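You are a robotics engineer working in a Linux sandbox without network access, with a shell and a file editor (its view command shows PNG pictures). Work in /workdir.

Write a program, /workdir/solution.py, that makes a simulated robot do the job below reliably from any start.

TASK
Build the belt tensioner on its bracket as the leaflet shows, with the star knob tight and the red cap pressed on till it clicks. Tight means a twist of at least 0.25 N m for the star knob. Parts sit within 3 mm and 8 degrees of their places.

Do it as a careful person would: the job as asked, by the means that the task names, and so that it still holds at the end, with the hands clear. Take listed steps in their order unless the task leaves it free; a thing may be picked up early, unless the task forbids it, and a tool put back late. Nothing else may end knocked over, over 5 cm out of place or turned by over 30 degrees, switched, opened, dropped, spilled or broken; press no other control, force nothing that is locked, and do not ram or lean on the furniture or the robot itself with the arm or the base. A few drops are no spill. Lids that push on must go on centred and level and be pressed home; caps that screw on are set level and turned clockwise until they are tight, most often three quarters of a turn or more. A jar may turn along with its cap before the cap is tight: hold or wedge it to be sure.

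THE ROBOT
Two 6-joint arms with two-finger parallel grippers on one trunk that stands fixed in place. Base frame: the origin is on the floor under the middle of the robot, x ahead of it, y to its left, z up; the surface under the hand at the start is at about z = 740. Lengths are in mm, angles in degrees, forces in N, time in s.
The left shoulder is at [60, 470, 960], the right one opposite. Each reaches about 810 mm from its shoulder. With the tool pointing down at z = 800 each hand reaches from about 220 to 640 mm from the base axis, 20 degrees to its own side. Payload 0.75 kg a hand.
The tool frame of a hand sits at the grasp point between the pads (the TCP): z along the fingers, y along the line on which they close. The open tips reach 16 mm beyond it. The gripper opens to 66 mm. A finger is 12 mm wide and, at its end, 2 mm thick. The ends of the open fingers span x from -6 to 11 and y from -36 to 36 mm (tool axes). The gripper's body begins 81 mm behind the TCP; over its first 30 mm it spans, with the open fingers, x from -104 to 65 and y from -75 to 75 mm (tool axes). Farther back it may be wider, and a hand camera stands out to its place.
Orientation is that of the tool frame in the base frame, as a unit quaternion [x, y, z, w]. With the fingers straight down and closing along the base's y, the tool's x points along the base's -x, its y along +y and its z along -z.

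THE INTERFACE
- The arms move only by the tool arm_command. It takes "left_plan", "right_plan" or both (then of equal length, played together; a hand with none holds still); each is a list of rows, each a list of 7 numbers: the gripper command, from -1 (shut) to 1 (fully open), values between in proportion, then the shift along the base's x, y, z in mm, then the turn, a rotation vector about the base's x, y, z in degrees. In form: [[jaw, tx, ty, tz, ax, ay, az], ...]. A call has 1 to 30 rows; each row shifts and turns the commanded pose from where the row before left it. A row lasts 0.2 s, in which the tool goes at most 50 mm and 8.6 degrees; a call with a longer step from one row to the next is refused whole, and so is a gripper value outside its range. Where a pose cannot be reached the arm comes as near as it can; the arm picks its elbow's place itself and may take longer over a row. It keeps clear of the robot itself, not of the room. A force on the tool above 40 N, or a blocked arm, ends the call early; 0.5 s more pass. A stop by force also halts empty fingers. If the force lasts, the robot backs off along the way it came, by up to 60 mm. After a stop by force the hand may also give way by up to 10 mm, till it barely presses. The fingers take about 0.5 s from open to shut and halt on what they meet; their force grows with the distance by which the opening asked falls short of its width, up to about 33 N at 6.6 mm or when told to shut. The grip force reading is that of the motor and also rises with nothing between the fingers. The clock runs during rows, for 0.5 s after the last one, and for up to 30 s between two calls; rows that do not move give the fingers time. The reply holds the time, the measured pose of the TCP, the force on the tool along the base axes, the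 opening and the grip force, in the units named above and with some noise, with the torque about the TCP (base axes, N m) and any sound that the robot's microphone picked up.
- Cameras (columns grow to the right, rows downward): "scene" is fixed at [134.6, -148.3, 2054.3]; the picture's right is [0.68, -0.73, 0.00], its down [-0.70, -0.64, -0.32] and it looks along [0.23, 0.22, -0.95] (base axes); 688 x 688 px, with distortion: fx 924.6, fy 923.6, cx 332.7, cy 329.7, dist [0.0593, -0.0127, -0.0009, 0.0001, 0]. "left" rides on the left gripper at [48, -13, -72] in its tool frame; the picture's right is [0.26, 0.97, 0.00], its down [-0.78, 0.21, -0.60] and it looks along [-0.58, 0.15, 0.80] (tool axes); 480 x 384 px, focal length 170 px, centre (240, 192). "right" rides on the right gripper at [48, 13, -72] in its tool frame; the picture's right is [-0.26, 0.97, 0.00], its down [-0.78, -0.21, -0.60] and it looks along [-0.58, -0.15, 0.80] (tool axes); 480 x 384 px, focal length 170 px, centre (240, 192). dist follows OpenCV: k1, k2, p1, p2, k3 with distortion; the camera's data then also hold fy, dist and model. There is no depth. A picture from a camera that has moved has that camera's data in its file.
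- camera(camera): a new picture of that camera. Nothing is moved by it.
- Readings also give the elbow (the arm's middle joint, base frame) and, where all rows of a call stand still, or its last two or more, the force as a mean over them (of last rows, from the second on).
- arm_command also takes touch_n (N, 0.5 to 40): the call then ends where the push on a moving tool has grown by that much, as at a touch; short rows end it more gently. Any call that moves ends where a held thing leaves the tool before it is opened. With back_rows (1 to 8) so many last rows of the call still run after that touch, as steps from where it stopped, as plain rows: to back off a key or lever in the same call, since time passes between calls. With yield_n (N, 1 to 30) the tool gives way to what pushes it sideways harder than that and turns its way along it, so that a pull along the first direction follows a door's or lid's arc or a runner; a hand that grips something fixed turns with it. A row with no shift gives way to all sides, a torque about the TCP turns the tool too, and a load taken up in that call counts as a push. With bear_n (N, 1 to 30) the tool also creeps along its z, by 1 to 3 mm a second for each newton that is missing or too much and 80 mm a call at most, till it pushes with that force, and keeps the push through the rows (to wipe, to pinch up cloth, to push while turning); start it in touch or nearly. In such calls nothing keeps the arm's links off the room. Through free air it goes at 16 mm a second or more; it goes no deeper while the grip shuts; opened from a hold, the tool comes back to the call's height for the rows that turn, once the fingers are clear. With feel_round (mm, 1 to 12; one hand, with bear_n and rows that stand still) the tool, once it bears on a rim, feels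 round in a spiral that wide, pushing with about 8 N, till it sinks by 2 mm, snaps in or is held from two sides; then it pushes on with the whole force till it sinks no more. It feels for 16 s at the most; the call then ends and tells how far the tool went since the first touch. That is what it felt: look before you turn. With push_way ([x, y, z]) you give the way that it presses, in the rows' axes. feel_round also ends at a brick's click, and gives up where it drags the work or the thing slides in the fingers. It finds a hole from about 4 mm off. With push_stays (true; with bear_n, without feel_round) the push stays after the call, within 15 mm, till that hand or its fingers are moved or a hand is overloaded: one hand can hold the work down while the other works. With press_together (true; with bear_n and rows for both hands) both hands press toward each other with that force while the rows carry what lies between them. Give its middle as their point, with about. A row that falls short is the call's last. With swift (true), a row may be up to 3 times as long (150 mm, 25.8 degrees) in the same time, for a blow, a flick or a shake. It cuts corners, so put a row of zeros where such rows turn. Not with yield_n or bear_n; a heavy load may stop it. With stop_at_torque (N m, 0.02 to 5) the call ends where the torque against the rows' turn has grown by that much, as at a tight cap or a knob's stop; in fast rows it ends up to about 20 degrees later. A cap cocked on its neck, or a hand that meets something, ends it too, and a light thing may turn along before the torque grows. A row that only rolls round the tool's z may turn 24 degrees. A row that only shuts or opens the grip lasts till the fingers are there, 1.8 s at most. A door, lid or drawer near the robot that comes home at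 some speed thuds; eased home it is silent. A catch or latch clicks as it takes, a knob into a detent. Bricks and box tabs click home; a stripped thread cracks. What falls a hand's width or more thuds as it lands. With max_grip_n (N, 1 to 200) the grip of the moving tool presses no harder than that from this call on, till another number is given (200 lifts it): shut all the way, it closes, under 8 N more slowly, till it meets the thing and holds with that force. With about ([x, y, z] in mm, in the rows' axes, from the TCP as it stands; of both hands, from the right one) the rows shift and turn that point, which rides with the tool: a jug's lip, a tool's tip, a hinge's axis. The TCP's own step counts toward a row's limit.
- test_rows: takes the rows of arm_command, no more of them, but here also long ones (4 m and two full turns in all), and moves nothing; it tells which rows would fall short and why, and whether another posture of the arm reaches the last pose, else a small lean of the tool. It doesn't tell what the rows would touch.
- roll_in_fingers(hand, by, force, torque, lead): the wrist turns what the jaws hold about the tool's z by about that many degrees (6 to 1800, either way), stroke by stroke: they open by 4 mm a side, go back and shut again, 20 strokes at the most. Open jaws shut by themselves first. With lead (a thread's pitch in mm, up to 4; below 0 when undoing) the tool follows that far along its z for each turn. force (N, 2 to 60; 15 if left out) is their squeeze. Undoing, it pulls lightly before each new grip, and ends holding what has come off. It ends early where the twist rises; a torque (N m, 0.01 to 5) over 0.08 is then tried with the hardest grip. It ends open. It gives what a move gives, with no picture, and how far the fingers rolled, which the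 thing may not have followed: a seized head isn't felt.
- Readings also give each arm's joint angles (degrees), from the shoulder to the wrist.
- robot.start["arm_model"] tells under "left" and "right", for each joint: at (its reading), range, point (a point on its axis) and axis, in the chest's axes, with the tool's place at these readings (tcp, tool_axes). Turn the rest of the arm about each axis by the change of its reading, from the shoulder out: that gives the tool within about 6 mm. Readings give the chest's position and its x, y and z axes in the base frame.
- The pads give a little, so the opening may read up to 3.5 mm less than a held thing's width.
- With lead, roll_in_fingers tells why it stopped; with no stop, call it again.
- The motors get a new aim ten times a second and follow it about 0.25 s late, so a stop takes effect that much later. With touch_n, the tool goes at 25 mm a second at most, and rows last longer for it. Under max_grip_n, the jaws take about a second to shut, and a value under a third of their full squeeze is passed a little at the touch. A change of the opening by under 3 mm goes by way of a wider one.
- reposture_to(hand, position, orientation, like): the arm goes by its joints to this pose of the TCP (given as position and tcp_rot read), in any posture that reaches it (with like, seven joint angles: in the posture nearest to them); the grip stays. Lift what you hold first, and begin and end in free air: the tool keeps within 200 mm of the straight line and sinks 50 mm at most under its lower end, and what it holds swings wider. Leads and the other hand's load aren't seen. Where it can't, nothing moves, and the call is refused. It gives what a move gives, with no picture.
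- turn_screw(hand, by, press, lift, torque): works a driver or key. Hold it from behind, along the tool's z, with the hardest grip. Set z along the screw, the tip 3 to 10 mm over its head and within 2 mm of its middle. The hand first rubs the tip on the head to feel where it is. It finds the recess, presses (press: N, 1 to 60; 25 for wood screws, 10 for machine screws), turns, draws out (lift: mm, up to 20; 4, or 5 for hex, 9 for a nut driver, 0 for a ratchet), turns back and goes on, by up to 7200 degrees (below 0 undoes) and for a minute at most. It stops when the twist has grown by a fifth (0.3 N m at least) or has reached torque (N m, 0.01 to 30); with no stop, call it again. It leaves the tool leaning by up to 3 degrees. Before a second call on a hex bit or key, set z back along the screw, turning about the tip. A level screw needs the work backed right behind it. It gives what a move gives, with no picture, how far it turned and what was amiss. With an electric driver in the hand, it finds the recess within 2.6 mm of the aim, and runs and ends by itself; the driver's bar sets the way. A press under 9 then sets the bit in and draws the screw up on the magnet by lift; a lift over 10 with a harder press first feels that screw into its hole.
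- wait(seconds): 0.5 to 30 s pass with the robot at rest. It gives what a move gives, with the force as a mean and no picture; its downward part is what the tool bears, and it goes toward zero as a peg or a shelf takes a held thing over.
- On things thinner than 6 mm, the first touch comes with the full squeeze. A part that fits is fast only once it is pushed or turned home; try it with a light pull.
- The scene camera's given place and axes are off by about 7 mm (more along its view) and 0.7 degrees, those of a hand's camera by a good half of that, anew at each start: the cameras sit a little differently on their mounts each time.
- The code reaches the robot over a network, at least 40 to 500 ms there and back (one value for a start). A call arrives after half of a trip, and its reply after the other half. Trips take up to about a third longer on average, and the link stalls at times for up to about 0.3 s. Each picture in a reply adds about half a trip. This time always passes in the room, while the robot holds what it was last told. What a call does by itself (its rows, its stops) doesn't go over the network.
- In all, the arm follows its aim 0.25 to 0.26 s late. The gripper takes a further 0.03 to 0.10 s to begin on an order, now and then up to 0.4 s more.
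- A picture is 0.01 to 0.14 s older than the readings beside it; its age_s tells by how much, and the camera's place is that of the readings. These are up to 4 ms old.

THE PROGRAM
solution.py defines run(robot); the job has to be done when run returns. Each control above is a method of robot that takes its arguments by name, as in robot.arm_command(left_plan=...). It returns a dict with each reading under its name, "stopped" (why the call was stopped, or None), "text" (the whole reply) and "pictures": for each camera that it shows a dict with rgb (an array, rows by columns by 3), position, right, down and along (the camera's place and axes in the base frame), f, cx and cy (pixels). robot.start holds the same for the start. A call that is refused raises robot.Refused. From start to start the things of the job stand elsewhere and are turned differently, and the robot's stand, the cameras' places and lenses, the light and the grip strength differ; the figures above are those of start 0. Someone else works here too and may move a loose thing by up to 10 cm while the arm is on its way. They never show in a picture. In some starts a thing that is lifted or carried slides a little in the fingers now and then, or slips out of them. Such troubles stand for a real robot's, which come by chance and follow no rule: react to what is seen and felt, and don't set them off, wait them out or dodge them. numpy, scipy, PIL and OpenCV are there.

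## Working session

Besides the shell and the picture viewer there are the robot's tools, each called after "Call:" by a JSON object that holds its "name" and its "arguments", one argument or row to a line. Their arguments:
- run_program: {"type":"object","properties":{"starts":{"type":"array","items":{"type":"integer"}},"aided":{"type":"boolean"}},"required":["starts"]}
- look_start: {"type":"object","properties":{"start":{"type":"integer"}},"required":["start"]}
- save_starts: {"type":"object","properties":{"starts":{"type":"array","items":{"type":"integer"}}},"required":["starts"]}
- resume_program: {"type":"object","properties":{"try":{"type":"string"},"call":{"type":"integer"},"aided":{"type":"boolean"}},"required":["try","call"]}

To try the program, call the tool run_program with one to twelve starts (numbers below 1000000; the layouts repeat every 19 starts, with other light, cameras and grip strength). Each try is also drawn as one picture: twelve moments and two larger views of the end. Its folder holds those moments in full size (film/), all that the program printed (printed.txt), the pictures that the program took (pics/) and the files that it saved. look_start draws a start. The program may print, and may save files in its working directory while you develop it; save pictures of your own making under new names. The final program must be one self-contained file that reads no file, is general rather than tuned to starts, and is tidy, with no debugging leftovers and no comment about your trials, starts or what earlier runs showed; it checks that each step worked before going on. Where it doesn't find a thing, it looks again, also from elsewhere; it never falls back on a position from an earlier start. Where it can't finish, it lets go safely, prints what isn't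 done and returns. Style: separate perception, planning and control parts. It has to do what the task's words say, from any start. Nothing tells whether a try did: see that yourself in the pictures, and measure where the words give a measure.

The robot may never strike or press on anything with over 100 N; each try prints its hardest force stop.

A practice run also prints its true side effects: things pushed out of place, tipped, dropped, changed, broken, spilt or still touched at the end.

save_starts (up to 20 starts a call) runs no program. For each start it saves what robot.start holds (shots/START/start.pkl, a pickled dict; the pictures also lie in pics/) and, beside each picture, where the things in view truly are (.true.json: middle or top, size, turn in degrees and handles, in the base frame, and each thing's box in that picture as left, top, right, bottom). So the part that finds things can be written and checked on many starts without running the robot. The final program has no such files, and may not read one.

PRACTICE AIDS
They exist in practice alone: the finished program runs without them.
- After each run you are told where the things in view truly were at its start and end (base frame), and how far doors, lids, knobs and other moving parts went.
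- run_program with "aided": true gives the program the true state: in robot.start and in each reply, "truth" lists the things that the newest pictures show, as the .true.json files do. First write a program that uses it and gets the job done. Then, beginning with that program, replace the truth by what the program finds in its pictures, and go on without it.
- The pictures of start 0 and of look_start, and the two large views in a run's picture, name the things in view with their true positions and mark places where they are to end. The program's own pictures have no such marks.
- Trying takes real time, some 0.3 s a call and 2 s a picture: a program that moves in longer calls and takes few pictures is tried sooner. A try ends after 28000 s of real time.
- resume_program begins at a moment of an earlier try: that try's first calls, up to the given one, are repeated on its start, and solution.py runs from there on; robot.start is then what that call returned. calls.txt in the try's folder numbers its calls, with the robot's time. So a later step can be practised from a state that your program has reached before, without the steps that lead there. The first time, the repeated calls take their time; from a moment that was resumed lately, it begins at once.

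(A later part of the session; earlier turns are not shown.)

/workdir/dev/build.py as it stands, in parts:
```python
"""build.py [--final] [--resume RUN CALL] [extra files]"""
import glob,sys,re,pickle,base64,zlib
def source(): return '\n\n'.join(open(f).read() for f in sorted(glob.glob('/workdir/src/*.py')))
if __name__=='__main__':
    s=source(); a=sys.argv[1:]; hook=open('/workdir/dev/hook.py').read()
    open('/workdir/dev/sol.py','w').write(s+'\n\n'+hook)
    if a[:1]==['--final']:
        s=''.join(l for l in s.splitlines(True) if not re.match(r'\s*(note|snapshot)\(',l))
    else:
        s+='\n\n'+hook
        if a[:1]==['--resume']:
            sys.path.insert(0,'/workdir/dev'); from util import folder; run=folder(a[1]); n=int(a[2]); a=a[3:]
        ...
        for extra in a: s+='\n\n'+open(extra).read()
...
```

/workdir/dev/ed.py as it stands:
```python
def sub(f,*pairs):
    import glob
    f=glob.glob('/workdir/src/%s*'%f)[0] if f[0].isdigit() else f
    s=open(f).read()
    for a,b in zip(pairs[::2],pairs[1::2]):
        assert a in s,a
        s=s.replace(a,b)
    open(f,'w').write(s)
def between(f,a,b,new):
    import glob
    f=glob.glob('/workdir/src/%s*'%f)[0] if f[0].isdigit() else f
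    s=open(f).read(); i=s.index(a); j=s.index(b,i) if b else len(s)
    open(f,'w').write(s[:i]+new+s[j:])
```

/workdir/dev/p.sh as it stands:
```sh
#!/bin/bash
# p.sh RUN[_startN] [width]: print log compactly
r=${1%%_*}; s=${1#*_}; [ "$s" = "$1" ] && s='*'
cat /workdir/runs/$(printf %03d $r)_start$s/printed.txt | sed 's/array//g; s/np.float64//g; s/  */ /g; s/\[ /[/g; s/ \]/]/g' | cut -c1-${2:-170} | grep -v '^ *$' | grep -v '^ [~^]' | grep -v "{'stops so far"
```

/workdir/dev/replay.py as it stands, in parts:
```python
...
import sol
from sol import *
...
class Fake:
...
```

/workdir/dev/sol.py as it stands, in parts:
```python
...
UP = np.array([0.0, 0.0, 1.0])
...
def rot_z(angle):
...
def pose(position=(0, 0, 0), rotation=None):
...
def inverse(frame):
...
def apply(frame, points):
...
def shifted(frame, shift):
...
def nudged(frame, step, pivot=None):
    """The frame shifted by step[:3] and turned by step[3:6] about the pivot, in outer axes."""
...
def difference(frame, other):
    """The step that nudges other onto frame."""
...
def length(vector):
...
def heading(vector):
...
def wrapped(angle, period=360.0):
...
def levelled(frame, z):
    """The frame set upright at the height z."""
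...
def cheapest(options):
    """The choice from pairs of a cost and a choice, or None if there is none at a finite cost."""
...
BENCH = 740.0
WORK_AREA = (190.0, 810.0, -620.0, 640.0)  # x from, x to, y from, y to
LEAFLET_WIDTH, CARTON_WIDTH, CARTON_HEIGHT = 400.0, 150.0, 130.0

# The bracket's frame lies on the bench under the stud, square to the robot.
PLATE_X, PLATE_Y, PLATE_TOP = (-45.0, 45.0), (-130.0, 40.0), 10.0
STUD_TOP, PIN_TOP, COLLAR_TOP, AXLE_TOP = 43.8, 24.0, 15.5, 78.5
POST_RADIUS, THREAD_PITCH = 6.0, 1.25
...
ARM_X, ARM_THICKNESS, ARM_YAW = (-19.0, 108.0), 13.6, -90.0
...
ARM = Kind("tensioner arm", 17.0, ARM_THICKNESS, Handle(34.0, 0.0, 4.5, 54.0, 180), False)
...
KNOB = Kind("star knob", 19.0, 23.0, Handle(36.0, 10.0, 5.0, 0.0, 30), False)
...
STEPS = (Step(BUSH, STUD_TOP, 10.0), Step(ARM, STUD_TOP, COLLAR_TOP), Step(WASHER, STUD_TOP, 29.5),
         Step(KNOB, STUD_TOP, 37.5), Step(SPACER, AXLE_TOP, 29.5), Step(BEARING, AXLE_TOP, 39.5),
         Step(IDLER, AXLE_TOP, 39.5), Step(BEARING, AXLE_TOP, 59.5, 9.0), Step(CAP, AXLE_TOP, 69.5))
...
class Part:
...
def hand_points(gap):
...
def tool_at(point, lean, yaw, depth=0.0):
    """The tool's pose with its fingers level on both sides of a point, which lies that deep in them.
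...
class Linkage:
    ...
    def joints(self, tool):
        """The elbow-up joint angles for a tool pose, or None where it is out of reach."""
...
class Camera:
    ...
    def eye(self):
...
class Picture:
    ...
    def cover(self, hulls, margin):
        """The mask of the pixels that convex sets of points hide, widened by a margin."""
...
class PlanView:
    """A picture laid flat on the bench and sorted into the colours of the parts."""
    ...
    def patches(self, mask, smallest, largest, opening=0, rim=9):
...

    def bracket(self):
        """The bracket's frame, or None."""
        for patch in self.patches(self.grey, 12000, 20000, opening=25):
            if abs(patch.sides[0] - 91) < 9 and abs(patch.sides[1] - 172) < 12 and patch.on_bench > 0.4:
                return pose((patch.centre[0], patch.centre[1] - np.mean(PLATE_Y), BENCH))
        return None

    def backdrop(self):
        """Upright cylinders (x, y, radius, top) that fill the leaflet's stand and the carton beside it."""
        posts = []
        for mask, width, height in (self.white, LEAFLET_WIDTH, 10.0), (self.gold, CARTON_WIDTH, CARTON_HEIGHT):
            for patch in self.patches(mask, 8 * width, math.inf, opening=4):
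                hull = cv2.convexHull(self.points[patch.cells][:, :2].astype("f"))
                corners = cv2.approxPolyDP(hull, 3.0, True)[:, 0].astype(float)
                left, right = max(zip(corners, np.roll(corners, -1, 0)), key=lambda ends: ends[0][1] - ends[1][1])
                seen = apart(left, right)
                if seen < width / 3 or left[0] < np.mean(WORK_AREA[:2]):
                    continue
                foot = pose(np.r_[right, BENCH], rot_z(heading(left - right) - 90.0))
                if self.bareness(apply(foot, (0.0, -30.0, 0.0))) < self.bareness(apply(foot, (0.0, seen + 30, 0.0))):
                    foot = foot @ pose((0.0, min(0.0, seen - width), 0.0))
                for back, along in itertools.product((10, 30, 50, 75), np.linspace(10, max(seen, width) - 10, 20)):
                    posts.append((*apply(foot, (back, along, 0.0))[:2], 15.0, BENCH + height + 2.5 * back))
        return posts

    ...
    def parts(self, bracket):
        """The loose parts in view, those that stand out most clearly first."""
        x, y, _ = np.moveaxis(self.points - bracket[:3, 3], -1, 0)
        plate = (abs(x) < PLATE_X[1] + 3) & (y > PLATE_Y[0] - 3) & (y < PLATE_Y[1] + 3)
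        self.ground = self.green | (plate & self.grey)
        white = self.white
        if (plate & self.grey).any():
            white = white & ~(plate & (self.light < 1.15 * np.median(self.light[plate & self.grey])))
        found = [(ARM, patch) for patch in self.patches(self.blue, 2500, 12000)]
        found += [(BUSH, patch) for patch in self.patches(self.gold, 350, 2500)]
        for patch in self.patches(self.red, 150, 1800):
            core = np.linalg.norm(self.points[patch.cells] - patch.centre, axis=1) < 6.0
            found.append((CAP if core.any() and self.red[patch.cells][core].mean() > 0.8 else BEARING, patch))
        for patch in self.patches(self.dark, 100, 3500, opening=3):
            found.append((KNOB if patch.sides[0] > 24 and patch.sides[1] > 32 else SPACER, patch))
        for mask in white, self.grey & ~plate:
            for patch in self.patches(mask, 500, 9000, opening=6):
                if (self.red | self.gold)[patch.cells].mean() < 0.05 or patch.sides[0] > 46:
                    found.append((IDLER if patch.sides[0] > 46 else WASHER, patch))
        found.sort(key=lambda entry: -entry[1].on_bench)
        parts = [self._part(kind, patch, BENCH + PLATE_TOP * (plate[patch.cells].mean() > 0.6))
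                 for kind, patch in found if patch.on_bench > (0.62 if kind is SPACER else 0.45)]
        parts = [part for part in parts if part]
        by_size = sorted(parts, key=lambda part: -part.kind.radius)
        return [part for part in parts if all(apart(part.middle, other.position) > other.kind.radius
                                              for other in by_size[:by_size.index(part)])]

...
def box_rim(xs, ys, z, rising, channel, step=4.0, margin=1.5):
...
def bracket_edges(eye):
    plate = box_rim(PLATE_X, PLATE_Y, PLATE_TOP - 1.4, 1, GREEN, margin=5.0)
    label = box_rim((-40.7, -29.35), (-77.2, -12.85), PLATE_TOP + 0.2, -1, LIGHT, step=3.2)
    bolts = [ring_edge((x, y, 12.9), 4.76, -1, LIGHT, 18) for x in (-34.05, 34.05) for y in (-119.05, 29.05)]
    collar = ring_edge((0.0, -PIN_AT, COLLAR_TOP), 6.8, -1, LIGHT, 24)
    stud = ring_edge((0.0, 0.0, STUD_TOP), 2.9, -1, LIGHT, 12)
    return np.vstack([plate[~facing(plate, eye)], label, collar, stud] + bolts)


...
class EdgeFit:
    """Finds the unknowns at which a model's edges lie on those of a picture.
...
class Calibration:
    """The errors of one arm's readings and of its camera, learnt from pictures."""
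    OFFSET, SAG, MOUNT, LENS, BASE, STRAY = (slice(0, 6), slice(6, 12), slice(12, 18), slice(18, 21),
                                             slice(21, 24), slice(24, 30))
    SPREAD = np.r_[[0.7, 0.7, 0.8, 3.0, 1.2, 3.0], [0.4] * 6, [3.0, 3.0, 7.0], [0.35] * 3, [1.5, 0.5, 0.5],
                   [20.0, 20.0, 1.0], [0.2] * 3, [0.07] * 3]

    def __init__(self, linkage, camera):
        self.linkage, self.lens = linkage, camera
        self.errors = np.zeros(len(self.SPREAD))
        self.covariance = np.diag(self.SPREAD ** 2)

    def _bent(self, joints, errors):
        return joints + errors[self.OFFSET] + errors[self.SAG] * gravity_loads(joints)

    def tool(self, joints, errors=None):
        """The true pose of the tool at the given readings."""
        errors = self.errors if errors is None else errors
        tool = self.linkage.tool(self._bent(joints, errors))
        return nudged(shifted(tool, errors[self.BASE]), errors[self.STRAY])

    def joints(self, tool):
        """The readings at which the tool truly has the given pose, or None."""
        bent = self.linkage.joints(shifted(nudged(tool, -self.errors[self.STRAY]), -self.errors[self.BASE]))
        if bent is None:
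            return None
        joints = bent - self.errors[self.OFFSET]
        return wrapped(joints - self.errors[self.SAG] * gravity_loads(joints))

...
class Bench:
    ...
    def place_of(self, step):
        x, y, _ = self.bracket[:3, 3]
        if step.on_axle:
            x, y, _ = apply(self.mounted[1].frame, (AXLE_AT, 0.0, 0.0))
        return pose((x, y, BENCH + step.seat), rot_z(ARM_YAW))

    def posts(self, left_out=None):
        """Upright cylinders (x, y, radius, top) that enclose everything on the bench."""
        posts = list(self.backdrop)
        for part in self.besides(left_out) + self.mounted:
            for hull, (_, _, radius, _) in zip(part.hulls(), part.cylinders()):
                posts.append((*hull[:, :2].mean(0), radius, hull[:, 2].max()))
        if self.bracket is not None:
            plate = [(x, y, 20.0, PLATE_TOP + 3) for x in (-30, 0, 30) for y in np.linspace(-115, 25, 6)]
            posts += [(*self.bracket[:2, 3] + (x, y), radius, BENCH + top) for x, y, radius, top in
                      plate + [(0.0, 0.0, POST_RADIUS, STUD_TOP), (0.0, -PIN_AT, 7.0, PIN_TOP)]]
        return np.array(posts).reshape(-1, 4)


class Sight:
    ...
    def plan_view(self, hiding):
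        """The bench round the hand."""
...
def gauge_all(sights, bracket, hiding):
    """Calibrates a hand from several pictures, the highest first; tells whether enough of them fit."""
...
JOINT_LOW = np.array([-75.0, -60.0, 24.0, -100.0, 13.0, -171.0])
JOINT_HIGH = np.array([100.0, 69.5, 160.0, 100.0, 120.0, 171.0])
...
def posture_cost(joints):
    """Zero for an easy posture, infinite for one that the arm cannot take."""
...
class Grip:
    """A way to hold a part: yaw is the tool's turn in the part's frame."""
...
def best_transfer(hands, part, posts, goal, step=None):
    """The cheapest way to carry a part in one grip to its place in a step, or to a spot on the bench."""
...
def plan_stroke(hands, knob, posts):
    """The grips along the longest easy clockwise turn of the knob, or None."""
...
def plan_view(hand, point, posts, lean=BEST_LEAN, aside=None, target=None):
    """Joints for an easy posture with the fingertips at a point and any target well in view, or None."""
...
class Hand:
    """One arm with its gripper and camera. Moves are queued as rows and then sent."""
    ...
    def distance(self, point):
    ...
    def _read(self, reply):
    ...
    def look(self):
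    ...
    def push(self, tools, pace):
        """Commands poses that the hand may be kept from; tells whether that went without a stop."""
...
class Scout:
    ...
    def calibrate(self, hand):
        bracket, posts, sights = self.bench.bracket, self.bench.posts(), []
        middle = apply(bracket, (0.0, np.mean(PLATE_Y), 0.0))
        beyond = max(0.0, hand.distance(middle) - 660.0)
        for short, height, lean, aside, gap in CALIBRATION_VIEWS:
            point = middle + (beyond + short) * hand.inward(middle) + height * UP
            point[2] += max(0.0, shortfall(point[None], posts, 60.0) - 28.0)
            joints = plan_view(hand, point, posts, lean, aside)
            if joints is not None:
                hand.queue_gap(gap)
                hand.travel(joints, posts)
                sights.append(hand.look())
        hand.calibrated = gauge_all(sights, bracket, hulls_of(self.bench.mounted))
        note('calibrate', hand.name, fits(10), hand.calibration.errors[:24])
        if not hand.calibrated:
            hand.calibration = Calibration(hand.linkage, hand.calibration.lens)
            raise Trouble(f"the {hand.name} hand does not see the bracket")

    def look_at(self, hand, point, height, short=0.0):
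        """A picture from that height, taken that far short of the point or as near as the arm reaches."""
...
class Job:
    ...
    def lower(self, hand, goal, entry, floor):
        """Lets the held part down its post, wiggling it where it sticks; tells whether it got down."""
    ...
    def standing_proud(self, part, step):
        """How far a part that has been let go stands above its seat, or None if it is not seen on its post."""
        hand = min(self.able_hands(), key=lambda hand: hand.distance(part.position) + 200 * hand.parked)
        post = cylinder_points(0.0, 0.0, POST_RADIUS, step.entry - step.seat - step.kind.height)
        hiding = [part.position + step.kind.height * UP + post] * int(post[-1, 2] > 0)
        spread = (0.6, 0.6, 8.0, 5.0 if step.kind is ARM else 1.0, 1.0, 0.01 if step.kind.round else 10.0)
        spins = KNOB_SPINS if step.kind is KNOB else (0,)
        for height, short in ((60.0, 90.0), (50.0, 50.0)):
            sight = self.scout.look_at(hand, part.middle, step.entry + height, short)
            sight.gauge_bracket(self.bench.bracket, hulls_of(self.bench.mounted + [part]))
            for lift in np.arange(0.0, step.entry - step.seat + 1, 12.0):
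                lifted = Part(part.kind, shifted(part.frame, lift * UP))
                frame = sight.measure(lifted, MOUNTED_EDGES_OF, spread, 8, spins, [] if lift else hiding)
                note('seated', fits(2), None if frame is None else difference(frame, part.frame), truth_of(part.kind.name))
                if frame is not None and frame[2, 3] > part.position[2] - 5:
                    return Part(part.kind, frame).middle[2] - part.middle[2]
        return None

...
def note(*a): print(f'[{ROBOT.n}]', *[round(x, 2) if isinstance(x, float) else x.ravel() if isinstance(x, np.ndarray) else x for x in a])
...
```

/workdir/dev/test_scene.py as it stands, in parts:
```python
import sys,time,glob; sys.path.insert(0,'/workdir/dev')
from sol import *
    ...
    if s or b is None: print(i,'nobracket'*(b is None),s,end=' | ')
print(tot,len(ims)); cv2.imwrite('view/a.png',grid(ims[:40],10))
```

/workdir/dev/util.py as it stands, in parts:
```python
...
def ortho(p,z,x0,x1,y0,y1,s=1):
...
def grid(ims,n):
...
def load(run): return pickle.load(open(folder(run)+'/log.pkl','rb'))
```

```bash
cd /workdir && cat dev/test_scene.py | head -50; cat > dev/br.py <<'E'
import sys,glob,pickle
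sys.path.insert(0,'/workdir/dev')
from sol import *
import util
L=util.load('45_2014')['log']
ims=[]
for n,name,k,o,H in L[:6]:
    if name=='camera':
        p=Picture(o['pictures']['scene']); v=PlanView(p,p.cover([],0))
        print(n,[(np.round(q.sides),round(q.yaw,1),round(q.area),round(q.on_bench,2)) for q in v.patches(v.grey,3000,60000,opening=25)])
        im=util.ortho(o['pictures']['scene'],750,400,650,-50,250,0.625); ims.append(im)
        m=np.zeros(v.grey.shape+(3,),np.uint8); m[v.grey]=150; m[v.green]=(0,120,0); m[v.white]=255; m[v.red]=(255,0,0); m[v.blue]=(0,0,255); m[v.gold]=(255,200,0)
        m=m[168:368,456:696][::-1,::-1]; ims.append(cv2.resize(m,im.shape[1::-1],interpolation=0))
cv2.imwrite('view/a.png',util.grid(ims,2)[...,::-1])
E
python3 dev/br.py
```

```text
import sys,time,glob; sys.path.insert(0,'/workdir/dev')
from sol import *
from util import *
from masks import mask_image, flat, Fake
ims=[]; tot=0
def crop(v,pic,xy,txt):
    r,c=((np.array(xy[:2])-v.corner)/v.CELL).astype(int); r=v.red.shape[0]-r; c=v.red.shape[1]-c
    if not (0<=r<v.red.shape[0] and 0<=c<v.red.shape[1]): return
    im=np.vstack([cv2.resize(np.pad(a,((40,40),(40,40),(0,0)))[r:r+80,c:c+80],(120,120)) for a in (flat(v,pic),mask_image(v))]); cv2.putText(im,txt,(2,12),0,.4,(0,0,0),3); cv2.putText(im,txt,(2,12),0,.4,(0,255,255)); ims.append(im)
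def cases():
    for i in list(range(20))+list(range(100,160)):
        o=pickle.load(open(f'shots/{i}/start.pkl','rb')); yield i,o['pictures']['scene'],[x for x in json.load(open(f'shots/{i}/pics/000_scene.true.json'))['things'] if 'box' in x],o
    for d in sorted(glob.glob('runs/029*')):
        l=[l for l in pickle.load(open(d+'/log.pkl','rb'))['log'] if l[2].get('camera')=='scene'][0]; yield d[-2:]+'r',l[3]['pictures']['scene'],l[3]['truth'],None
for i,shot,T,o in cases():
    pic=Picture(shot); v=PlanView(pic,pic.cover([apply(Hand(Fake(o),h,[]).tool,hand_points(66)) for h in ("left","right")] if o else [],12)); b=v.bracket()
    P=v.parts(b if b is not None else pose((0,0,0))); s=''; used=[]; D=[]
    for p in P:
        m=[x for x in T if x['name']==p.kind.name and apart(p.middle,x['centre'])<45]
        if m:
            used.append(m[0]['centre']); D.append(p.middle[:2]-m[0]['centre'][:2])
            if p.kind is ARM and abs(wrapped(heading(p.frame[:3,0])-m[0]['yaw']))>6: s+=' yaw%d'%wrapped(heading(p.frame[:3,0])-m[0]['yaw'])
        else: s+=' FALSE:%s'%(p.kind.name.split()[-1]); crop(v,pic,p.middle,f'{i} F {p.kind.name.split()[-1]}')
    d=np.median(D,axis=0) if D else np.zeros(2)
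    for x in T:
        tot+=1
        if x['centre'] in used: continue
        near=np.linalg.norm(v.points[...,:2]-x['centre'][:2]-d,axis=-1); R=max(x['size'][:2])/2
        if (v.dark|~v.seen)[(near>R+6)&(near<R+12)].mean()>0.15: continue
        s+=' MISS:'+x['name'].split()[-1]; crop(v,pic,x['centre'][:2]+d,f"{i} M {x['name'].split()[-1]}")
    if s or b is None: print(i,'nobracket'*(b is None),s,end=' | ')
print(tot,len(ims)); cv2.imwrite('view/a.png',grid(ims[:40],10))
1 [(array([ 91., 170.]), 90.0, 14256, np.float64(0.81)), (array([121., 515.]), 90.0, 52119, np.float64(0.51))]
4 [(array([ 91., 170.]), 90.0, 13838, np.float64(0.74)), (array([ 35., 139.]), 180.0, 4288, np.float64(0.33)), (array([68., 77.]), 135.0, 4158, np.float64(0.15))]
```

View /workdir/view/a.png

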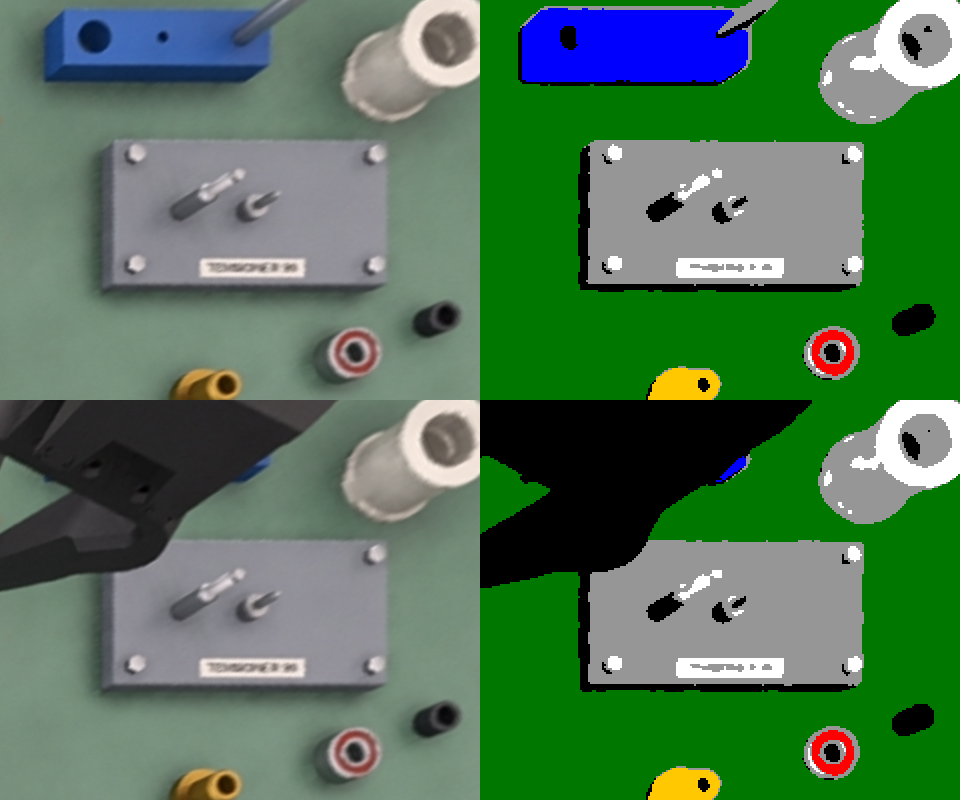

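```bash
cd /workdir && rm -rf dev/src_v1 && cp -r src dev/src_v1 && cat > /tmp/e.py <<'E'
import sys; sys.path.insert(0,'/workdir/dev')
from ed import *
sub('20',
'''# The bracket's frame lies on the bench under the stud, square to the robot.
PLATE_X, PLATE_Y, PLATE_TOP = (-45.0, 45.0), (-130.0, 40.0), 10.0
''','''# The bracket's frame lies on the bench under the stud, with y away from the pin.
PLATE_X, PLATE_Y, PLATE_TOP = (-45.0, 45.0), (-130.0, 40.0), 10.0
LABEL_X, LABEL_Y = (-40.7, -29.35), (-77.2, -12.85)
''')
sub('45','box_rim((-40.7, -29.35), (-77.2, -12.85), PLATE_TOP','box_rim(LABEL_X, LABEL_Y, PLATE_TOP')
between('40','    def bracket(self):','    def backdrop(self):','''    def _within(self, frame, xs, ys, margin):
        """The mask of a rectangle, given by its spans in a frame."""
        local = apply(inverse(frame), self.points)[..., :2]
        return (abs(local - np.mean((xs, ys), axis=1)) < np.ptp((xs, ys), axis=1) / 2 + margin).all(-1)

    def bracket(self):
        """The bracket's frame, or None. Its bright label tells which way round it is."""
        for patch in self.patches(self.grey, 12000, 20000, opening=25):
            if abs(patch.sides[0] - 91) < 9 and abs(patch.sides[1] - 172) < 12 and patch.on_bench > 0.4:
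                frames = [pose(np.r_[patch.centre[:2], BENCH], rot_z(patch.yaw + yaw))
                          @ pose((0.0, -np.mean(PLATE_Y), 0.0)) for yaw in (-90.0, 90.0)]
                return max(frames, key=lambda frame: self.light[self._within(frame, LABEL_X, LABEL_Y, 0.0)].mean())
        return None

''')
sub('40','''        x, y, _ = np.moveaxis(self.points - bracket[:3, 3], -1, 0)
        plate = (abs(x) < PLATE_X[1] + 3) & (y > PLATE_Y[0] - 3) & (y < PLATE_Y[1] + 3)
''','''        plate = self._within(bracket, PLATE_X, PLATE_Y, 3.0)
''')
sub('55','''        return pose((x, y, BENCH + step.seat), rot_z(ARM_YAW))''','''        return pose((x, y, BENCH + step.seat), self.bracket[:3, :3] @ rot_z(ARM_YAW))''',
'''(*self.bracket[:2, 3] + (x, y), radius, BENCH + top)''','''(*apply(self.bracket, (x, y, 0.0))[:2], radius, BENCH + top)''')
sub('90','''        spread = (0.6, 0.6, 8.0, 5.0 if step.kind is ARM else 1.0, 1.0, 0.01 if step.kind.round else 10.0)
''','''        turns = (1.0, 5.0 if step.kind is ARM else 1.0, 0.01 if step.kind.round else 10.0)
        spread = linalg.block_diag(0.6, 0.6, 8.0, part.frame[:3, :3] * turns)
''')
E
python3 /tmp/e.py && python3 dev/build.py && cat > dev/br.py <<'E'
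import sys,glob,pickle
sys.path.insert(0,'/workdir/dev')
from sol import *
import util
from masks import Fake
def cases():
    for d in sorted(glob.glob('shots/*/start.pkl')):
        o=pickle.load(open(d,'rb')); p=Picture(o['pictures']['scene']); yield d[6:-10],p,p.cover([apply(Hand(Fake(o),h,[]).tool,hand_points(66)) for h in ("left","right")],1)
    for d in sorted(glob.glob('runs/03[5-9]*/log.pkl')+glob.glob('runs/04[0256]*/log.pkl')):
        l=[l for l in pickle.load(open(d,'rb'))['log'] if l[2].get('camera')=='scene' and l[0]<6]
        if len(l)>1: p=Picture(l[1][3]['pictures']['scene']); yield d[5:-8],p,p.cover([],0)
R=[]
for i,p,h in cases():
    v=PlanView(p,h); b=v.bracket()
    if b is None: continue
    o=b@pose((0,-90,0),rot_z(180)); A,B=[v.light[v._within(f,LABEL_X,LABEL_Y,0.0)] for f in (b,o)]
    R.append((A.mean()-B.mean(),np.percentile(A,80)-np.percentile(B,80),A.std()-B.std(),heading(b[:3,0]),i))
R.sort(); print(len(R)); [print(np.round(r[:4],1),r[4]) for r in R[:10]]
print(np.sort([r[1] for r in R])[:10],np.sort([r[2] for r in R])[:10])
y=np.array([r[3] for r in R]); print(np.std(wrapped(y,180)),np.sort(y)[:6],np.sort(y)[-6:])
E
time python3 dev/br.py
```

```text
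91
[13.9 18.4  8.4  0. ] 046_start2032
[14.7 18.5  6.2  0. ] 040_start327
[17.1 25.6  8.4  0. ] 118
[20.  31.3 13.1  0. ] 158
[23.5 37.9 15.1  0. ] 040_start316
[24.2 36.7 14.2  0. ] 156
[24.5 34.5 11.2  0. ] 042_start339
[25.3 42.2 16.3  0. ] 042_start340
[26.3 41.4 16.4  0. ] 1130
[26.8 43.1 19.4  0. ] 040_start326
[18.4  18.46 25.59 31.28 34.52 36.72 37.93 38.06 41.36 42.18] [ 6.23  8.41  8.42 11.16 12.58 13.09 14.18 14.82 15.07 15.2 ]
0.3262746223865169 [-1.36 -1.01 -0.95 -0.86 -0.78  0.  ] [0.68 0.72 0.86 0.91 0.92 1.08]
real	0m37.594s
user	0m33.475s
sys	0m3.925s
```

```bash
cd /workdir && cat > dev/br2.py <<'E'
import sys,glob,pickle
sys.path.insert(0,'/workdir/dev')
from sol import *
import util
S=[[l for l in util.load(r)['log'] if l[2].get('camera')=='scene'][1][3]['pictures']['scene'] for r in ('46_2032','40_327')]+[pickle.load(open(f'shots/{i}/start.pkl','rb'))['pictures']['scene'] for i in (118,158)]
ims=[]
for s in S:
    p=Picture(s); v=PlanView(p,p.cover([],0)); x,y,_=v.bracket()[:3,3].round()
    ims.append(util.ortho(s,750,x-60,x+60,y-150,y+60,0.6)[:200,:350])
cv2.imwrite('view/a.png',util.grid(ims,2)[...,::-1])
E
python3 dev/br2.py
```

```text
(no output)
```

View /workdir/view/a.png

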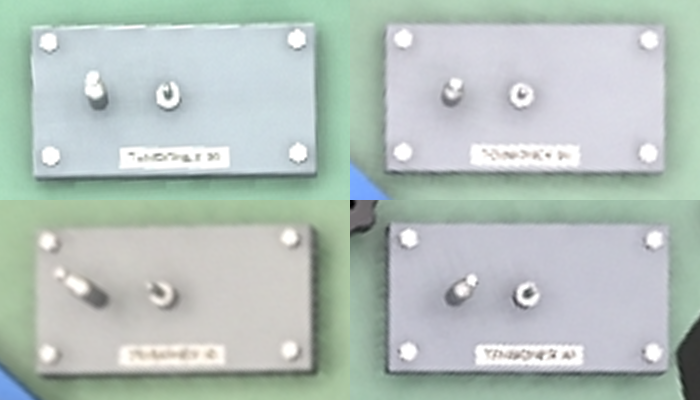

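```bash
cd /workdir && cat > /tmp/e.py <<'E'
import sys; sys.path.insert(0,'/workdir/dev')
from ed import *
between('40','    def bracket(self):','    def backdrop(self):','''    def bracket(self):
        """The bracket's frame, or None. Its bright label tells which way round it is."""
        options = []
        for patch, yaw in itertools.product(self.patches(self.grey, 12000, 20000, opening=25), (-90.0, 90.0)):
            if abs(patch.sides[0] - 91) < 9 and abs(patch.sides[1] - 172) < 12 and patch.on_bench > 0.4:
                frame = levelled(pose(patch.centre, rot_z(patch.yaw + yaw)), BENCH) @ pose(-PLATE_MIDDLE)
                label = self.light[self._within(frame, LABEL_X, LABEL_Y, 0.0)]
                contrast = np.percentile(label, 80) - np.median(self.light[patch.cells])
                if contrast > 9:
                    options.append((-contrast, frame))
        return cheapest(options)

''')
sub('20','''LABEL_X, LABEL_Y =''','''PLATE_MIDDLE = np.array([0.0, np.mean(PLATE_Y), 0.0])
LABEL_X, LABEL_Y =''')
sub('80','apply(bracket, (0.0, np.mean(PLATE_Y), 0.0))','apply(bracket, PLATE_MIDDLE)',
'''            hand.calibration = Calibration(hand.linkage, hand.calibration.lens)
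''','''            hand.calibration = Calibration(hand.linkage, hand.calibration.lens)
            if not any(other.calibrated for other in self.hands):
                self.bench.bracket = None
''')
sub('50','''slice(21, 24), slice(24, 30))''','''slice(21, 25), slice(25, 31))''',
'[20.0, 20.0, 1.0]','[20.0, 20.0, 1.0, 1.5]',
'''    def tool(self, joints, errors=None):''','''    def _base(self, errors):
        """The robot's base, shifted and turned to suit the place in which the bracket was first seen."""
        x, y, z, yaw = errors[self.BASE]
        return nudged(np.eye(4), np.array([x, y, z, 0.0, 0.0, yaw]), WORK_MIDDLE)

    def tool(self, joints, errors=None):''',
'''        tool = self.linkage.tool(self._bent(joints, errors))
        return nudged(shifted(tool, errors[self.BASE]), errors[self.STRAY])
''','''        return nudged(self._base(errors) @ self.linkage.tool(self._bent(joints, errors)), errors[self.STRAY])
''',
'''shifted(nudged(tool, -self.errors[self.STRAY]), -self.errors[self.BASE])''','''inverse(self._base(self.errors)) @ nudged(tool, -self.errors[self.STRAY])''')
sub('20','''LEAFLET_WIDTH, CARTON''','''WORK_MIDDLE = np.array([np.mean(WORK_AREA[:2]), np.mean(WORK_AREA[2:]), BENCH])
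LEAFLET_WIDTH, CARTON''')
sub('40','left[0] < np.mean(WORK_AREA[:2])','left[0] < WORK_MIDDLE[0]')
sub('80','errors[:24]','errors[:25]')
E
python3 /tmp/e.py && python3 dev/build.py && python3 dev/br.py | sed -n '1p;$p' && cat > dev/br3.py <<'E'
"""bracket from the scene and from uncalibrated hand views -> calibration; compare the outcome"""
import sys,glob,pickle
sys.path.insert(0,'/workdir/dev')
from sol import *
import sol
from masks import Fake
EdgeFit.refine=sol._refine
for d in sorted(glob.glob('runs/046*/log.pkl')):
    L=pickle.load(open(d,'rb'))['log'][:26]; o=L[0][3]; out=[]
    for name in ('left','right'):
        def sights():
            class R(Fake):
                def camera(s,camera): return s.reply
            r=R(o); h=Hand(r,name,[]); S=[]
            for n,nm,k,rep,H in L[1:]:
                if nm=='arm_command': h._read(rep)
                elif k.get('camera')==name and len(S)<4: r.reply=rep; S.append(h.look())
            return h,S
        h,S=sights()
        sc=[PlanView(p,p.cover([],0)).bracket() for p in [Picture(l[3]['pictures']['scene']) for l in L if l[2].get('camera')=='scene']]
        B=[[b for b in sc if b is not None][-1]]+[b for b in (s.plan_view([]).bracket() for s in S) if b is not None][:1]
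        B.append(B[0]@pose((8,-8,0),rot_z(-4 if name=='left' else 4))); ref=None
        for b in B:
            h,S=sights(); ok=gauge_all(S,b,[])
            j=h.linkage.joints(tool_at(np.array([400,300*np.sign(h.linkage.shoulder[1]),760.]),25,0)); t=inverse(b)@h.calibration.tool(j)
            ref=t if ref is None else ref
            out.append('%s %+.1f%s %.1f'%(name[0],heading(b[:3,0]),'' if ok else ' FAIL',length(difference(t,ref)[:3])))
    print(d[9:-8],' | '.join(out),flush=True)
E
time python3 dev/br3.py
```

```text
91
0.3262746223865169 [-1.36 -1.01 -0.95 -0.86 -0.78  0.  ] [0.68 0.72 0.86 0.91 0.92 1.08]
start2023 l +0.0 0.0 | l +0.0 0.1 | l -4.0 0.5 | r +0.0 0.0 | r -5.0 0.1 | r +4.0 0.2
start2024 l +0.0 0.0 | l -4.9 0.5 | l -4.0 0.4 | r +0.0 0.0 | r +4.0 0.6
start2025 l +0.0 0.0 | l -4.9 0.5 | l -4.0 0.4 | r +0.0 0.0 | r -1.5 0.1 | r +4.0 0.3
start2026 l -1.1 0.0 | l -2.7 0.2 | l -5.1 0.4 | r -1.1 0.0 | r +2.9 0.6
start2027 l +0.0 0.0 | l +0.0 0.0 | l -4.0 0.4 | r +0.0 0.0 | r +2.5 0.2 | r +4.0 0.4
start2028 l +0.0 0.0 | l +0.0 0.0 | l -4.0 0.3 | r +0.0 0.0 | r +4.0 1.0
start2029 l +0.0 0.0 | l +4.1 0.4 | l -4.0 0.4 | r +0.0 0.0 | r +4.0 1.2
start2030 l +0.0 0.0 | l -1.1 0.1 | l -4.0 0.3 | r +0.0 0.0 | r +4.0 1.5
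start2031 l +0.0 0.0 | l +0.0 0.1 | l -4.0 0.3 | r +0.0 0.0 | r +4.0 1.1
start2032 l +0.0 0.0 | l +0.0 0.0 | l -4.0 0.4 | r +0.0 0.0 | r +4.0 0.8
start2033 l +0.0 0.0 | l -1.8 0.2 | l -4.0 0.3 | r +0.0 0.0 | r +4.0 0.8
start2034 l +0.0 0.0 | l +0.0 0.1 | l -4.0 0.3 | r +0.0 0.0 | r +4.0 1.4
real	0m57.630s
user	0m56.370s
sys	0m1.756s
```

```bash
cd /workdir && cat dev/test_plan.py; grep -n "bracket\[" src/*.py | grep -v "note("
```

```text
"""test_plan.py MOVE seeds... : plan all layouts with random calibration errors and parts moved by MOVE mm"""
import sys,time; sys.path.insert(0,'/workdir/dev')
from replay import *
KN={k.name:k for k in EDGES_OF}; LAY=pickle.load(open('dev/layouts.pkl','rb')); start=pickle.load(open('shots/0/start.pkl','rb')); move=float(sys.argv[1]); N=0; bad=0
for seed in map(int,sys.argv[2:]):
  for lay,(T,b,P) in LAY.items():
    rng=np.random.default_rng(seed*100+lay); job=Job(Fake(start)); s=''
    for h in job.hands: h.calibration.errors[:12]=rng.normal(size=12)*Calibration.SPREAD[:12]*np.r_[[0.8]*6,[0.5]*6]
    job.bench.bracket=pose((*b,BENCH)); job.bench.backdrop=list(P+np.r_[rng.normal(size=2)*6,0,0])
    for t in T: k=KN[t['name']]; job.bench.loose.append(Part(k,pose(t['centre'][:2]+[740],rot_z(t['yaw']))@pose((-44.5 if k is ARM else 0,0,0))))
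    for step in STEPS:
        c=job.bench.known(step.kind); G=job.bench.place_of(step)
        if not c: job.bench.mounted.append(Part(step.kind,G)); continue
        p=c[0]; F=p.frame; posts=job.bench.posts(p)
        for _ in range(50*bool(move)):
            p.frame=shifted(F,rot_z(rng.uniform(0,360))[:,0]*rng.uniform(0.4,1)*move)
            if clearance(apply(p.frame,[(x,y,0) for x,y,_,_ in p.cylinders()]),posts)>p.kind.radius+12 and p.middle[0]>240: break
        else: p.frame=F
        u=f"{step.kind.name.split()[-1]}{p.middle[:2].round().astype(int)}d{min(h.distance(p.middle) for h in job.hands):.0f} "; worst=0; N+=1
        for n in range(3):
            t=time.time(); tr=plan_transfer(job.hands,job.bench,p,step); t=time.time()-t
            if tr is None: u+='NONE '; worst=99; bad+=1; break
            for h in job.hands: h.parked=h is not tr.grip.hand
            u+=f'{tr.grip.hand.name[0]}{tr.grip.lean}:{tr.cost:.1f}'+(f'({t:.0f}s) ' if t>12 else ' '); p.frame=tr.goal; worst=max(worst,tr.cost,t/2)
            if tr.mounts: break
        if worst>(20 if move else 7): s+=u+'| '
        p.frame=G; job.bench.loose.remove(p); job.bench.mounted.append(p)
    if s: print(seed,lay,s)
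print(bad,'of',N)
src/55_sight.py:45:        x, y, _ = self.bracket[:3, 3]
src/55_sight.py:48:        return pose((x, y, BENCH + step.seat), self.bracket[:3, :3] @ rot_z(ARM_YAW))
```

```bash
cd /workdir && sed 's/job.bench.bracket=pose((\*b,BENCH))/job.bench.bracket=pose((*b,BENCH))@pose(PLATE_MIDDLE,rot_z((15,-15,180,30)[lay%4]))@pose(-PLATE_MIDDLE)/' dev/test_plan.py > dev/test_plan_turned.py && time python3 dev/test_plan_turned.py 0 1 | cut -c1-200
```

```text
1 0 arm[625 148]d651 l27:3.5(19s) l27:0.1 | 
1 2 knob[508 511]d450 NONE | 
1 9 knob[434 120]d512 NONE | 
1 13 knob[655 181]d661 NONE | 
3 of 171
real	2m8.281s
user	2m7.694s
sys	0m0.695s
```

```bash
cd /workdir && cat > dev/reach.py <<'E'
"""which steps can be mounted for which places of the stud"""
import sys,time; sys.path.insert(0,'/workdir/dev')
from replay import *
LAY=pickle.load(open('dev/layouts.pkl','rb')); start=pickle.load(open('shots/0/start.pkl','rb'))
print(collections.Counter(tuple(int(v) for v in np.round(b)) for T,b,P in LAY.values())); print(start['arm_model']['right']['range'])
for b in eval(sys.argv[1]):
  res=collections.defaultdict(list)
  for seed in range(int(sys.argv[2])):
    rng=np.random.default_rng(seed); job=Job(Fake(start))
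    for h in job.hands: h.calibration.errors[:12]=rng.normal(size=12)*Calibration.SPREAD[:12]*np.r_[[0.8]*6,[0.5]*6]
    job.bench.bracket=pose((*b,BENCH))
    for i,step in enumerate(STEPS):
        G=job.bench.place_of(step); best=None
        for y in (250,-250):
          for yaw in ((-90,) if step.kind is ARM else (0,)):
            p=Part(step.kind,pose((420,y,BENCH),rot_z(yaw))); t=best_transfer([job.hands[y<0]],p,job.bench.posts(),G,step)
            if t and (not best or t.cost<best.cost): best=t
        res[f'{i}{step.kind.name.split()[-1]}'].append(f'{best.grip.lean}:{best.cost:.0f}' if best else 'NONE')
        if step.kind is KNOB:
            g=plan_stroke(job.hands,Part(KNOB,G),job.bench.posts()); res['stroke'].append(f'{g[0].lean}x{len(g)}' if g else 'NONE')
        job.bench.mounted.append(Part(step.kind,G))
  print(b); [print('  ',k,*v) for k,v in res.items() if 'NONE' in v or k in('3knob','stroke')]
E
time python3 dev/reach.py "[(520,-5),(570,95),(570,45),(570,-5)]" 8
```

```text
Counter({(519, 144): 2, (519, 193): 2, (519, -5): 2, (520, 95): 2, (519, -4): 2, (569, 94): 1, (520, -5): 1, (519, 94): 1, (520, -4): 1, (519, -104): 1, (520, 143): 1, (518, 143): 1, (518, 193): 1, (519, 145): 1})
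[[-175.0, 175.0], [-104.0, 70.0], [0.0, 0.0], [2.0, 178.0], [-175.0, 175.0], [-105.0, 126.0], [-175.0, 175.0]]
(520, -5)
   3knob 40:1 36:1 40:1 36:1 36:1 36:1 36:1 36:1
   stroke -30x7 -30x7 -30x7 -30x7 -30x7 -30x7 -30x7 -30x7
(570, 95)
   3knob 36:1 36:1 36:1 36:1 36:1 36:1 36:1 36:1
   stroke -30x10 -30x10 -22x10 -30x10 -30x10 -30x10 -22x10 -22x10
(570, 45)
   1arm NONE 40:10 NONE NONE NONE NONE 40:9 40:10
   3knob NONE NONE NONE NONE NONE NONE NONE NONE
   stroke -30x7 -30x7 -30x7 -30x7 -30x7 -30x7 -30x7 -30x7
(570, -5)
   3knob NONE NONE NONE NONE NONE NONE NONE NONE
   stroke -38x7 -38x7 -38x7 -38x7 -38x7 -38x7 -38x7 -38x7
real	1m1.546s
user	1m1.390s
sys	0m0.063s
```

```bash
cd /workdir && cat > dev/reach2.py <<'E'
import sys,time; sys.path.insert(0,'/workdir/dev')
from replay import *
start=pickle.load(open('shots/0/start.pkl','rb'))
for b,hi in (((520,-5),1),((570,45),0),((570,-5),1)):
    job=Job(Fake(start)); job.bench.bracket=pose((*b,BENCH)); h=job.hands[hi]; G=job.bench.place_of(STEPS[3]); print(b,round(h.distance(b)))
    for lean in (32,36,40,44,47,-20,-30,-38,-44):
        s=''
        for yaw in range(0,360,5):
            j=h.calibration.joints(Grip(h,KNOB.handle,lean,yaw).tool(G)); j2=h.calibration.joints(Grip(h,KNOB.handle,lean,yaw).tool(shifted(G,26*UP)))
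            s+='.' if j is None else str(int(np.argmax((j<JOINT_LOW)|(j>JOINT_HIGH)))) if posture_cost(j)==math.inf else 'r' if posture_cost(j2)==math.inf else '#'
        print('%4d'%lean,s)
E
python3 dev/reach2.py; for r in runs/04[56]*; do grep -h "\] pull" $r/printed.txt | cut -d' ' -f3; done | tr '\n' ' '
```

```text
(520, -5) 654
  32 ................###########5###########1................................
  36 ...............1###########5###########1................................
  40 ...............1###########5###########1................................
  44 ...............1##########444###########................................
  47 ...............##########44444##########1...............................
 -20 .......................................................1###############1
 -30 ##1.................................................1###################
 -38 ###1...............................................1####################
 -44 ####...............................................1##########444#######
(570, 45) 664
  32 ##########5r#########1..................................................
  36 ##########5##########1.................................................1
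  40 ##########5###########.................................................#
  44 ##########4###########1...............................................1#
  47 ########44444#########1...............................................1#
 -20 ........................................11#########11...................
 -30 ....................................1###################1...............
 -38 ...................................1#####################1..............
 -44 ..................................1#######################1.............
(570, -5) 690
  32 ...................1######55######1.....................................
  36 ..................1#######55#######1....................................
  40 .................1########55########....................................
  44 .................1########5r########1...................................
  47 .................1########44########1...................................
 -20 ........................................................................
 -30 .........................................................1##########1...
 -38 ......................................................1################1
 -44 1....................................................1##################
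0.44 0.26 0.26 0.37 0.76 4.06 0.28 0.52 0.09 0.81 0.3 0.4 0.57 0.69 0.31 0.21 0.47 0.45 0.27 0.49 -0.02 0.52 0.39 0.56 
```

```bash
cd /workdir && dev/p.sh 45_2016 150 | sed 's/ \[(\[.*//' | awk '/: star knob/{p=1} /turned 1[0-9][0-9]\./{p=0} p' | tail -14; dev/p.sh 45_2012 | grep -A14 ": star knob" | grep aligned; cat > dev/x5.py <<'E'
def experiment(job):
    for h in job.hands:
        c = h.calibration
        if len(c.errors) == 30:
            c.errors = np.insert(c.errors, 24, 0.0); c.covariance = np.insert(np.insert(c.covariance, 24, 0.0, 0), 24, 0.0, 1); c.covariance[24, 24] = 1e-4
    hand = [h for h in job.hands if h.held][0]; step = STEPS[3]
    goal = pose(job.bench.place_of(step)[:3, 3], levelled(hand.held.frame, 0)[:3, :3])
    print(job.lower(hand, goal, BENCH + step.entry, BENCH + STUD_TOP - 0.5))
    base = hand.tool
    for angle in (0, 6, 12, 18, 24, 30, 40):
        hand.push([nudged(base, np.r_[-5.0 * UP, -max(0, angle - 6) * UP], goal[:3, 3]), nudged(base, np.r_[-5.0 * UP, -angle * UP], goal[:3, 3])], 6.0)
        before = hand.tool
        hand.push([shifted(before, 9.0 * UP)], 3.0)
        note('pull', angle, before[2, 3] - base[2, 3], hand.tool[2, 3] - before[2, 3], hand.force)
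E
```

```text
[110] hold 62/63 35.4 [0.11 -0.02 0.07 0.3 2.23 0.73]
[112] bracket 163/163 [0.15 0.67 -0.05]
[112] hold 40/61 35.3 [1.46 -0.1 -3.82 -0.2 -3.55 3.13]
[114] bracket 154/154 [-0.15 0.15 -0.28]
[114] hold 51/61 35.3 [1.47 -0.17 -3.59 -0.36 -3.29 3.39]
[114] off [1.03 1.08 13.87 0.05 0.09 0.51]
== call 114 real 395s: aligned
[115] down 5.07 [0.88 1.42 3.41] [-0.2, 0.4, 2.4]
[116] down 0.41 [0.04 -0.11 0.79] [-2.3, 2.4, 5.9]
[118] pull 4.06 [15.8, -10.5, -11.0]
== call 119 real 406s: tighten
[119] stroke left -30 10
[121] bracket 73/81
[124] turned 90.0 0.16 35.4 [-2.7, 0.1, 0.6] [1.16 0.43 -0.26 -0.15 -0.32 0.15]
== call 102 real 263s: aligned
```

```bash
cd /workdir && python3 dev/build.py --resume 45_2012 102 dev/x5.py
```

```text
(no output)
```

Call:
{"name": "resume_program", "arguments": {
  "try": "045_start2012",
  "call": 102,
  "aided": true
}}

```text
start 2012: the program ran to its end; ended at 204 s after 16 calls; force stops 0; side effects: tn knob is still touched; picture: runs/047_start2012/film.png
truly, at the start (base frame, mm): flanged bush middle [391.0, 30.0, 750.0], turned -101.0 degrees; tensioner arm middle [605.0, 276.0, 771.0], turned -48.0 degrees; clamp washer middle [453.0, 312.0, 744.0], turned -128.0 degrees; axle spacer middle [501.0, -17.0, 745.0], turned 89.0 degrees; sealed bearing middle [517.0, -79.0, 745.0], turned -177.0 degrees; flanged idler middle [634.0, 137.0, 755.0], turned -147.0 degrees; sealed bearing middle [436.0, -82.0, 745.0], turned 112.0 degrees; star knob middle [724.0, 343.0, 752.0], turned 129.0 degrees; retaining cap middle [516.0, 250.0, 747.0], turned -47.0 degrees
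truly, at the end (base frame, mm): tensioner arm middle [520.0, 101.0, 787.0], turned -90.0 degrees; clamp washer middle [520.0, 144.0, 774.0], turned -121.0 degrees; axle spacer middle [501.0, -17.0, 745.0], turned 89.0 degrees; sealed bearing middle [517.0, -79.0, 745.0], turned -177.0 degrees; flanged idler middle [634.0, 137.0, 755.0], turned -147.0 degrees; sealed bearing middle [436.0, -82.0, 745.0], turned 112.0 degrees; star knob middle [520.0, 145.0, 794.0], turned 50.0 degrees; leaflet middle [817.0, 78.0, 873.0], turned -82.0 degrees
```

```bash
cd /workdir && dev/p.sh 47 150
```

```text
[103] down 3.02 [-2.64 0.67 2.01] [-4.7, 2.3, 3.0]
[104] down -4.5 [0.4 0.3 1.82] [-19.0, 11.9, 15.4]
True
[106] pull 0 -0.11 10.19 [1.3, -2.2, -4.7]
[108] pull 6 -0.1 0.12 [8.7, -7.8, -16.5]
[110] pull 12 0.15 0.22 [12.9, -9.2, -19.5]
[112] pull 18 -0.08 0.1 [6.5, -6.3, -15.3]
[114] pull 24 -0.03 0.3 [8.9, -8.2, -18.5]
[116] pull 30 0.09 0.09 [9.6, -7.8, -16.4]
[118] pull 40 0.51 0.07 [6.2, -6.3, -15.7]
== call 118 real 49s: end
```

```bash
cd /workdir && python3 dev/build.py --resume 45_2018 114 dev/x5.py
```

```text
(no output)
```

Call:
{"name": "resume_program", "arguments": {
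  "try": "045_start2018",
  "call": 114,
  "aided": true
}}

```text
start 2018: the program ran to its end; ended at 236 s after 16 calls; force stops 0; side effects: tn knob is still touched; picture: runs/048_start2018/film.png
truly, at the start (base frame, mm): flanged bush middle [303.0, 228.0, 750.0], turned -19.0 degrees; tensioner arm middle [472.0, 72.0, 771.0], turned -133.0 degrees; clamp washer middle [610.0, 310.0, 744.0], turned 77.0 degrees; axle spacer middle [385.0, -104.0, 745.0], turned 165.0 degrees; sealed bearing middle [584.0, -275.0, 745.0], turned -41.0 degrees; flanged idler middle [729.0, -351.0, 755.0], turned -129.0 degrees; sealed bearing middle [372.0, -194.0, 745.0], turned 35.0 degrees; star knob middle [459.0, 203.0, 752.0], turned -65.0 degrees; retaining cap middle [666.0, -171.0, 747.0], turned -81.0 degrees
truly, at the end (base frame, mm): tensioner arm middle [520.0, -49.0, 787.0], turned -89.0 degrees; axle spacer middle [385.0, -104.0, 745.0], turned 165.0 degrees; sealed bearing middle [584.0, -275.0, 745.0], turned -41.0 degrees; flanged idler middle [729.0, -351.0, 755.0], turned -129.0 degrees; sealed bearing middle [372.0, -194.0, 745.0], turned 35.0 degrees; star knob middle [520.0, -5.0, 794.0], turned -162.0 degrees; retaining cap middle [666.0, -171.0, 747.0], turned -81.0 degrees; leaflet middle [815.0, 1.0, 873.0], turned -89.0 degrees
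```

```bash
cd /workdir && dev/p.sh 48 150
```

```text
[115] down 2.86 [-0.93 0.92 2.35] [-3.8, 4.7, 2.9]
[116] down -4.5 [-0.71 0.71 2.13] [-19.8, 20.0, 12.1]
True
[118] pull 0 0.1 3.07 [3.1, -4.8, -4.5]
[120] pull 6 0.32 3.8 [0.0, 0.0, -4.4]
[122] pull 12 0.48 3.85 [0.1, 0.3, -4.0]
[124] pull 18 0.2 0.51 [11.5, -11.8, -11.3]
[126] pull 24 -0.08 0.6 [9.0, -9.4, -16.2]
[128] pull 30 0.2 0.44 [11.3, -13.4, -12.0]
[130] pull 40 -0.09 0.59 [10.1, -11.4, -13.7]
== call 130 real 47s: end
```

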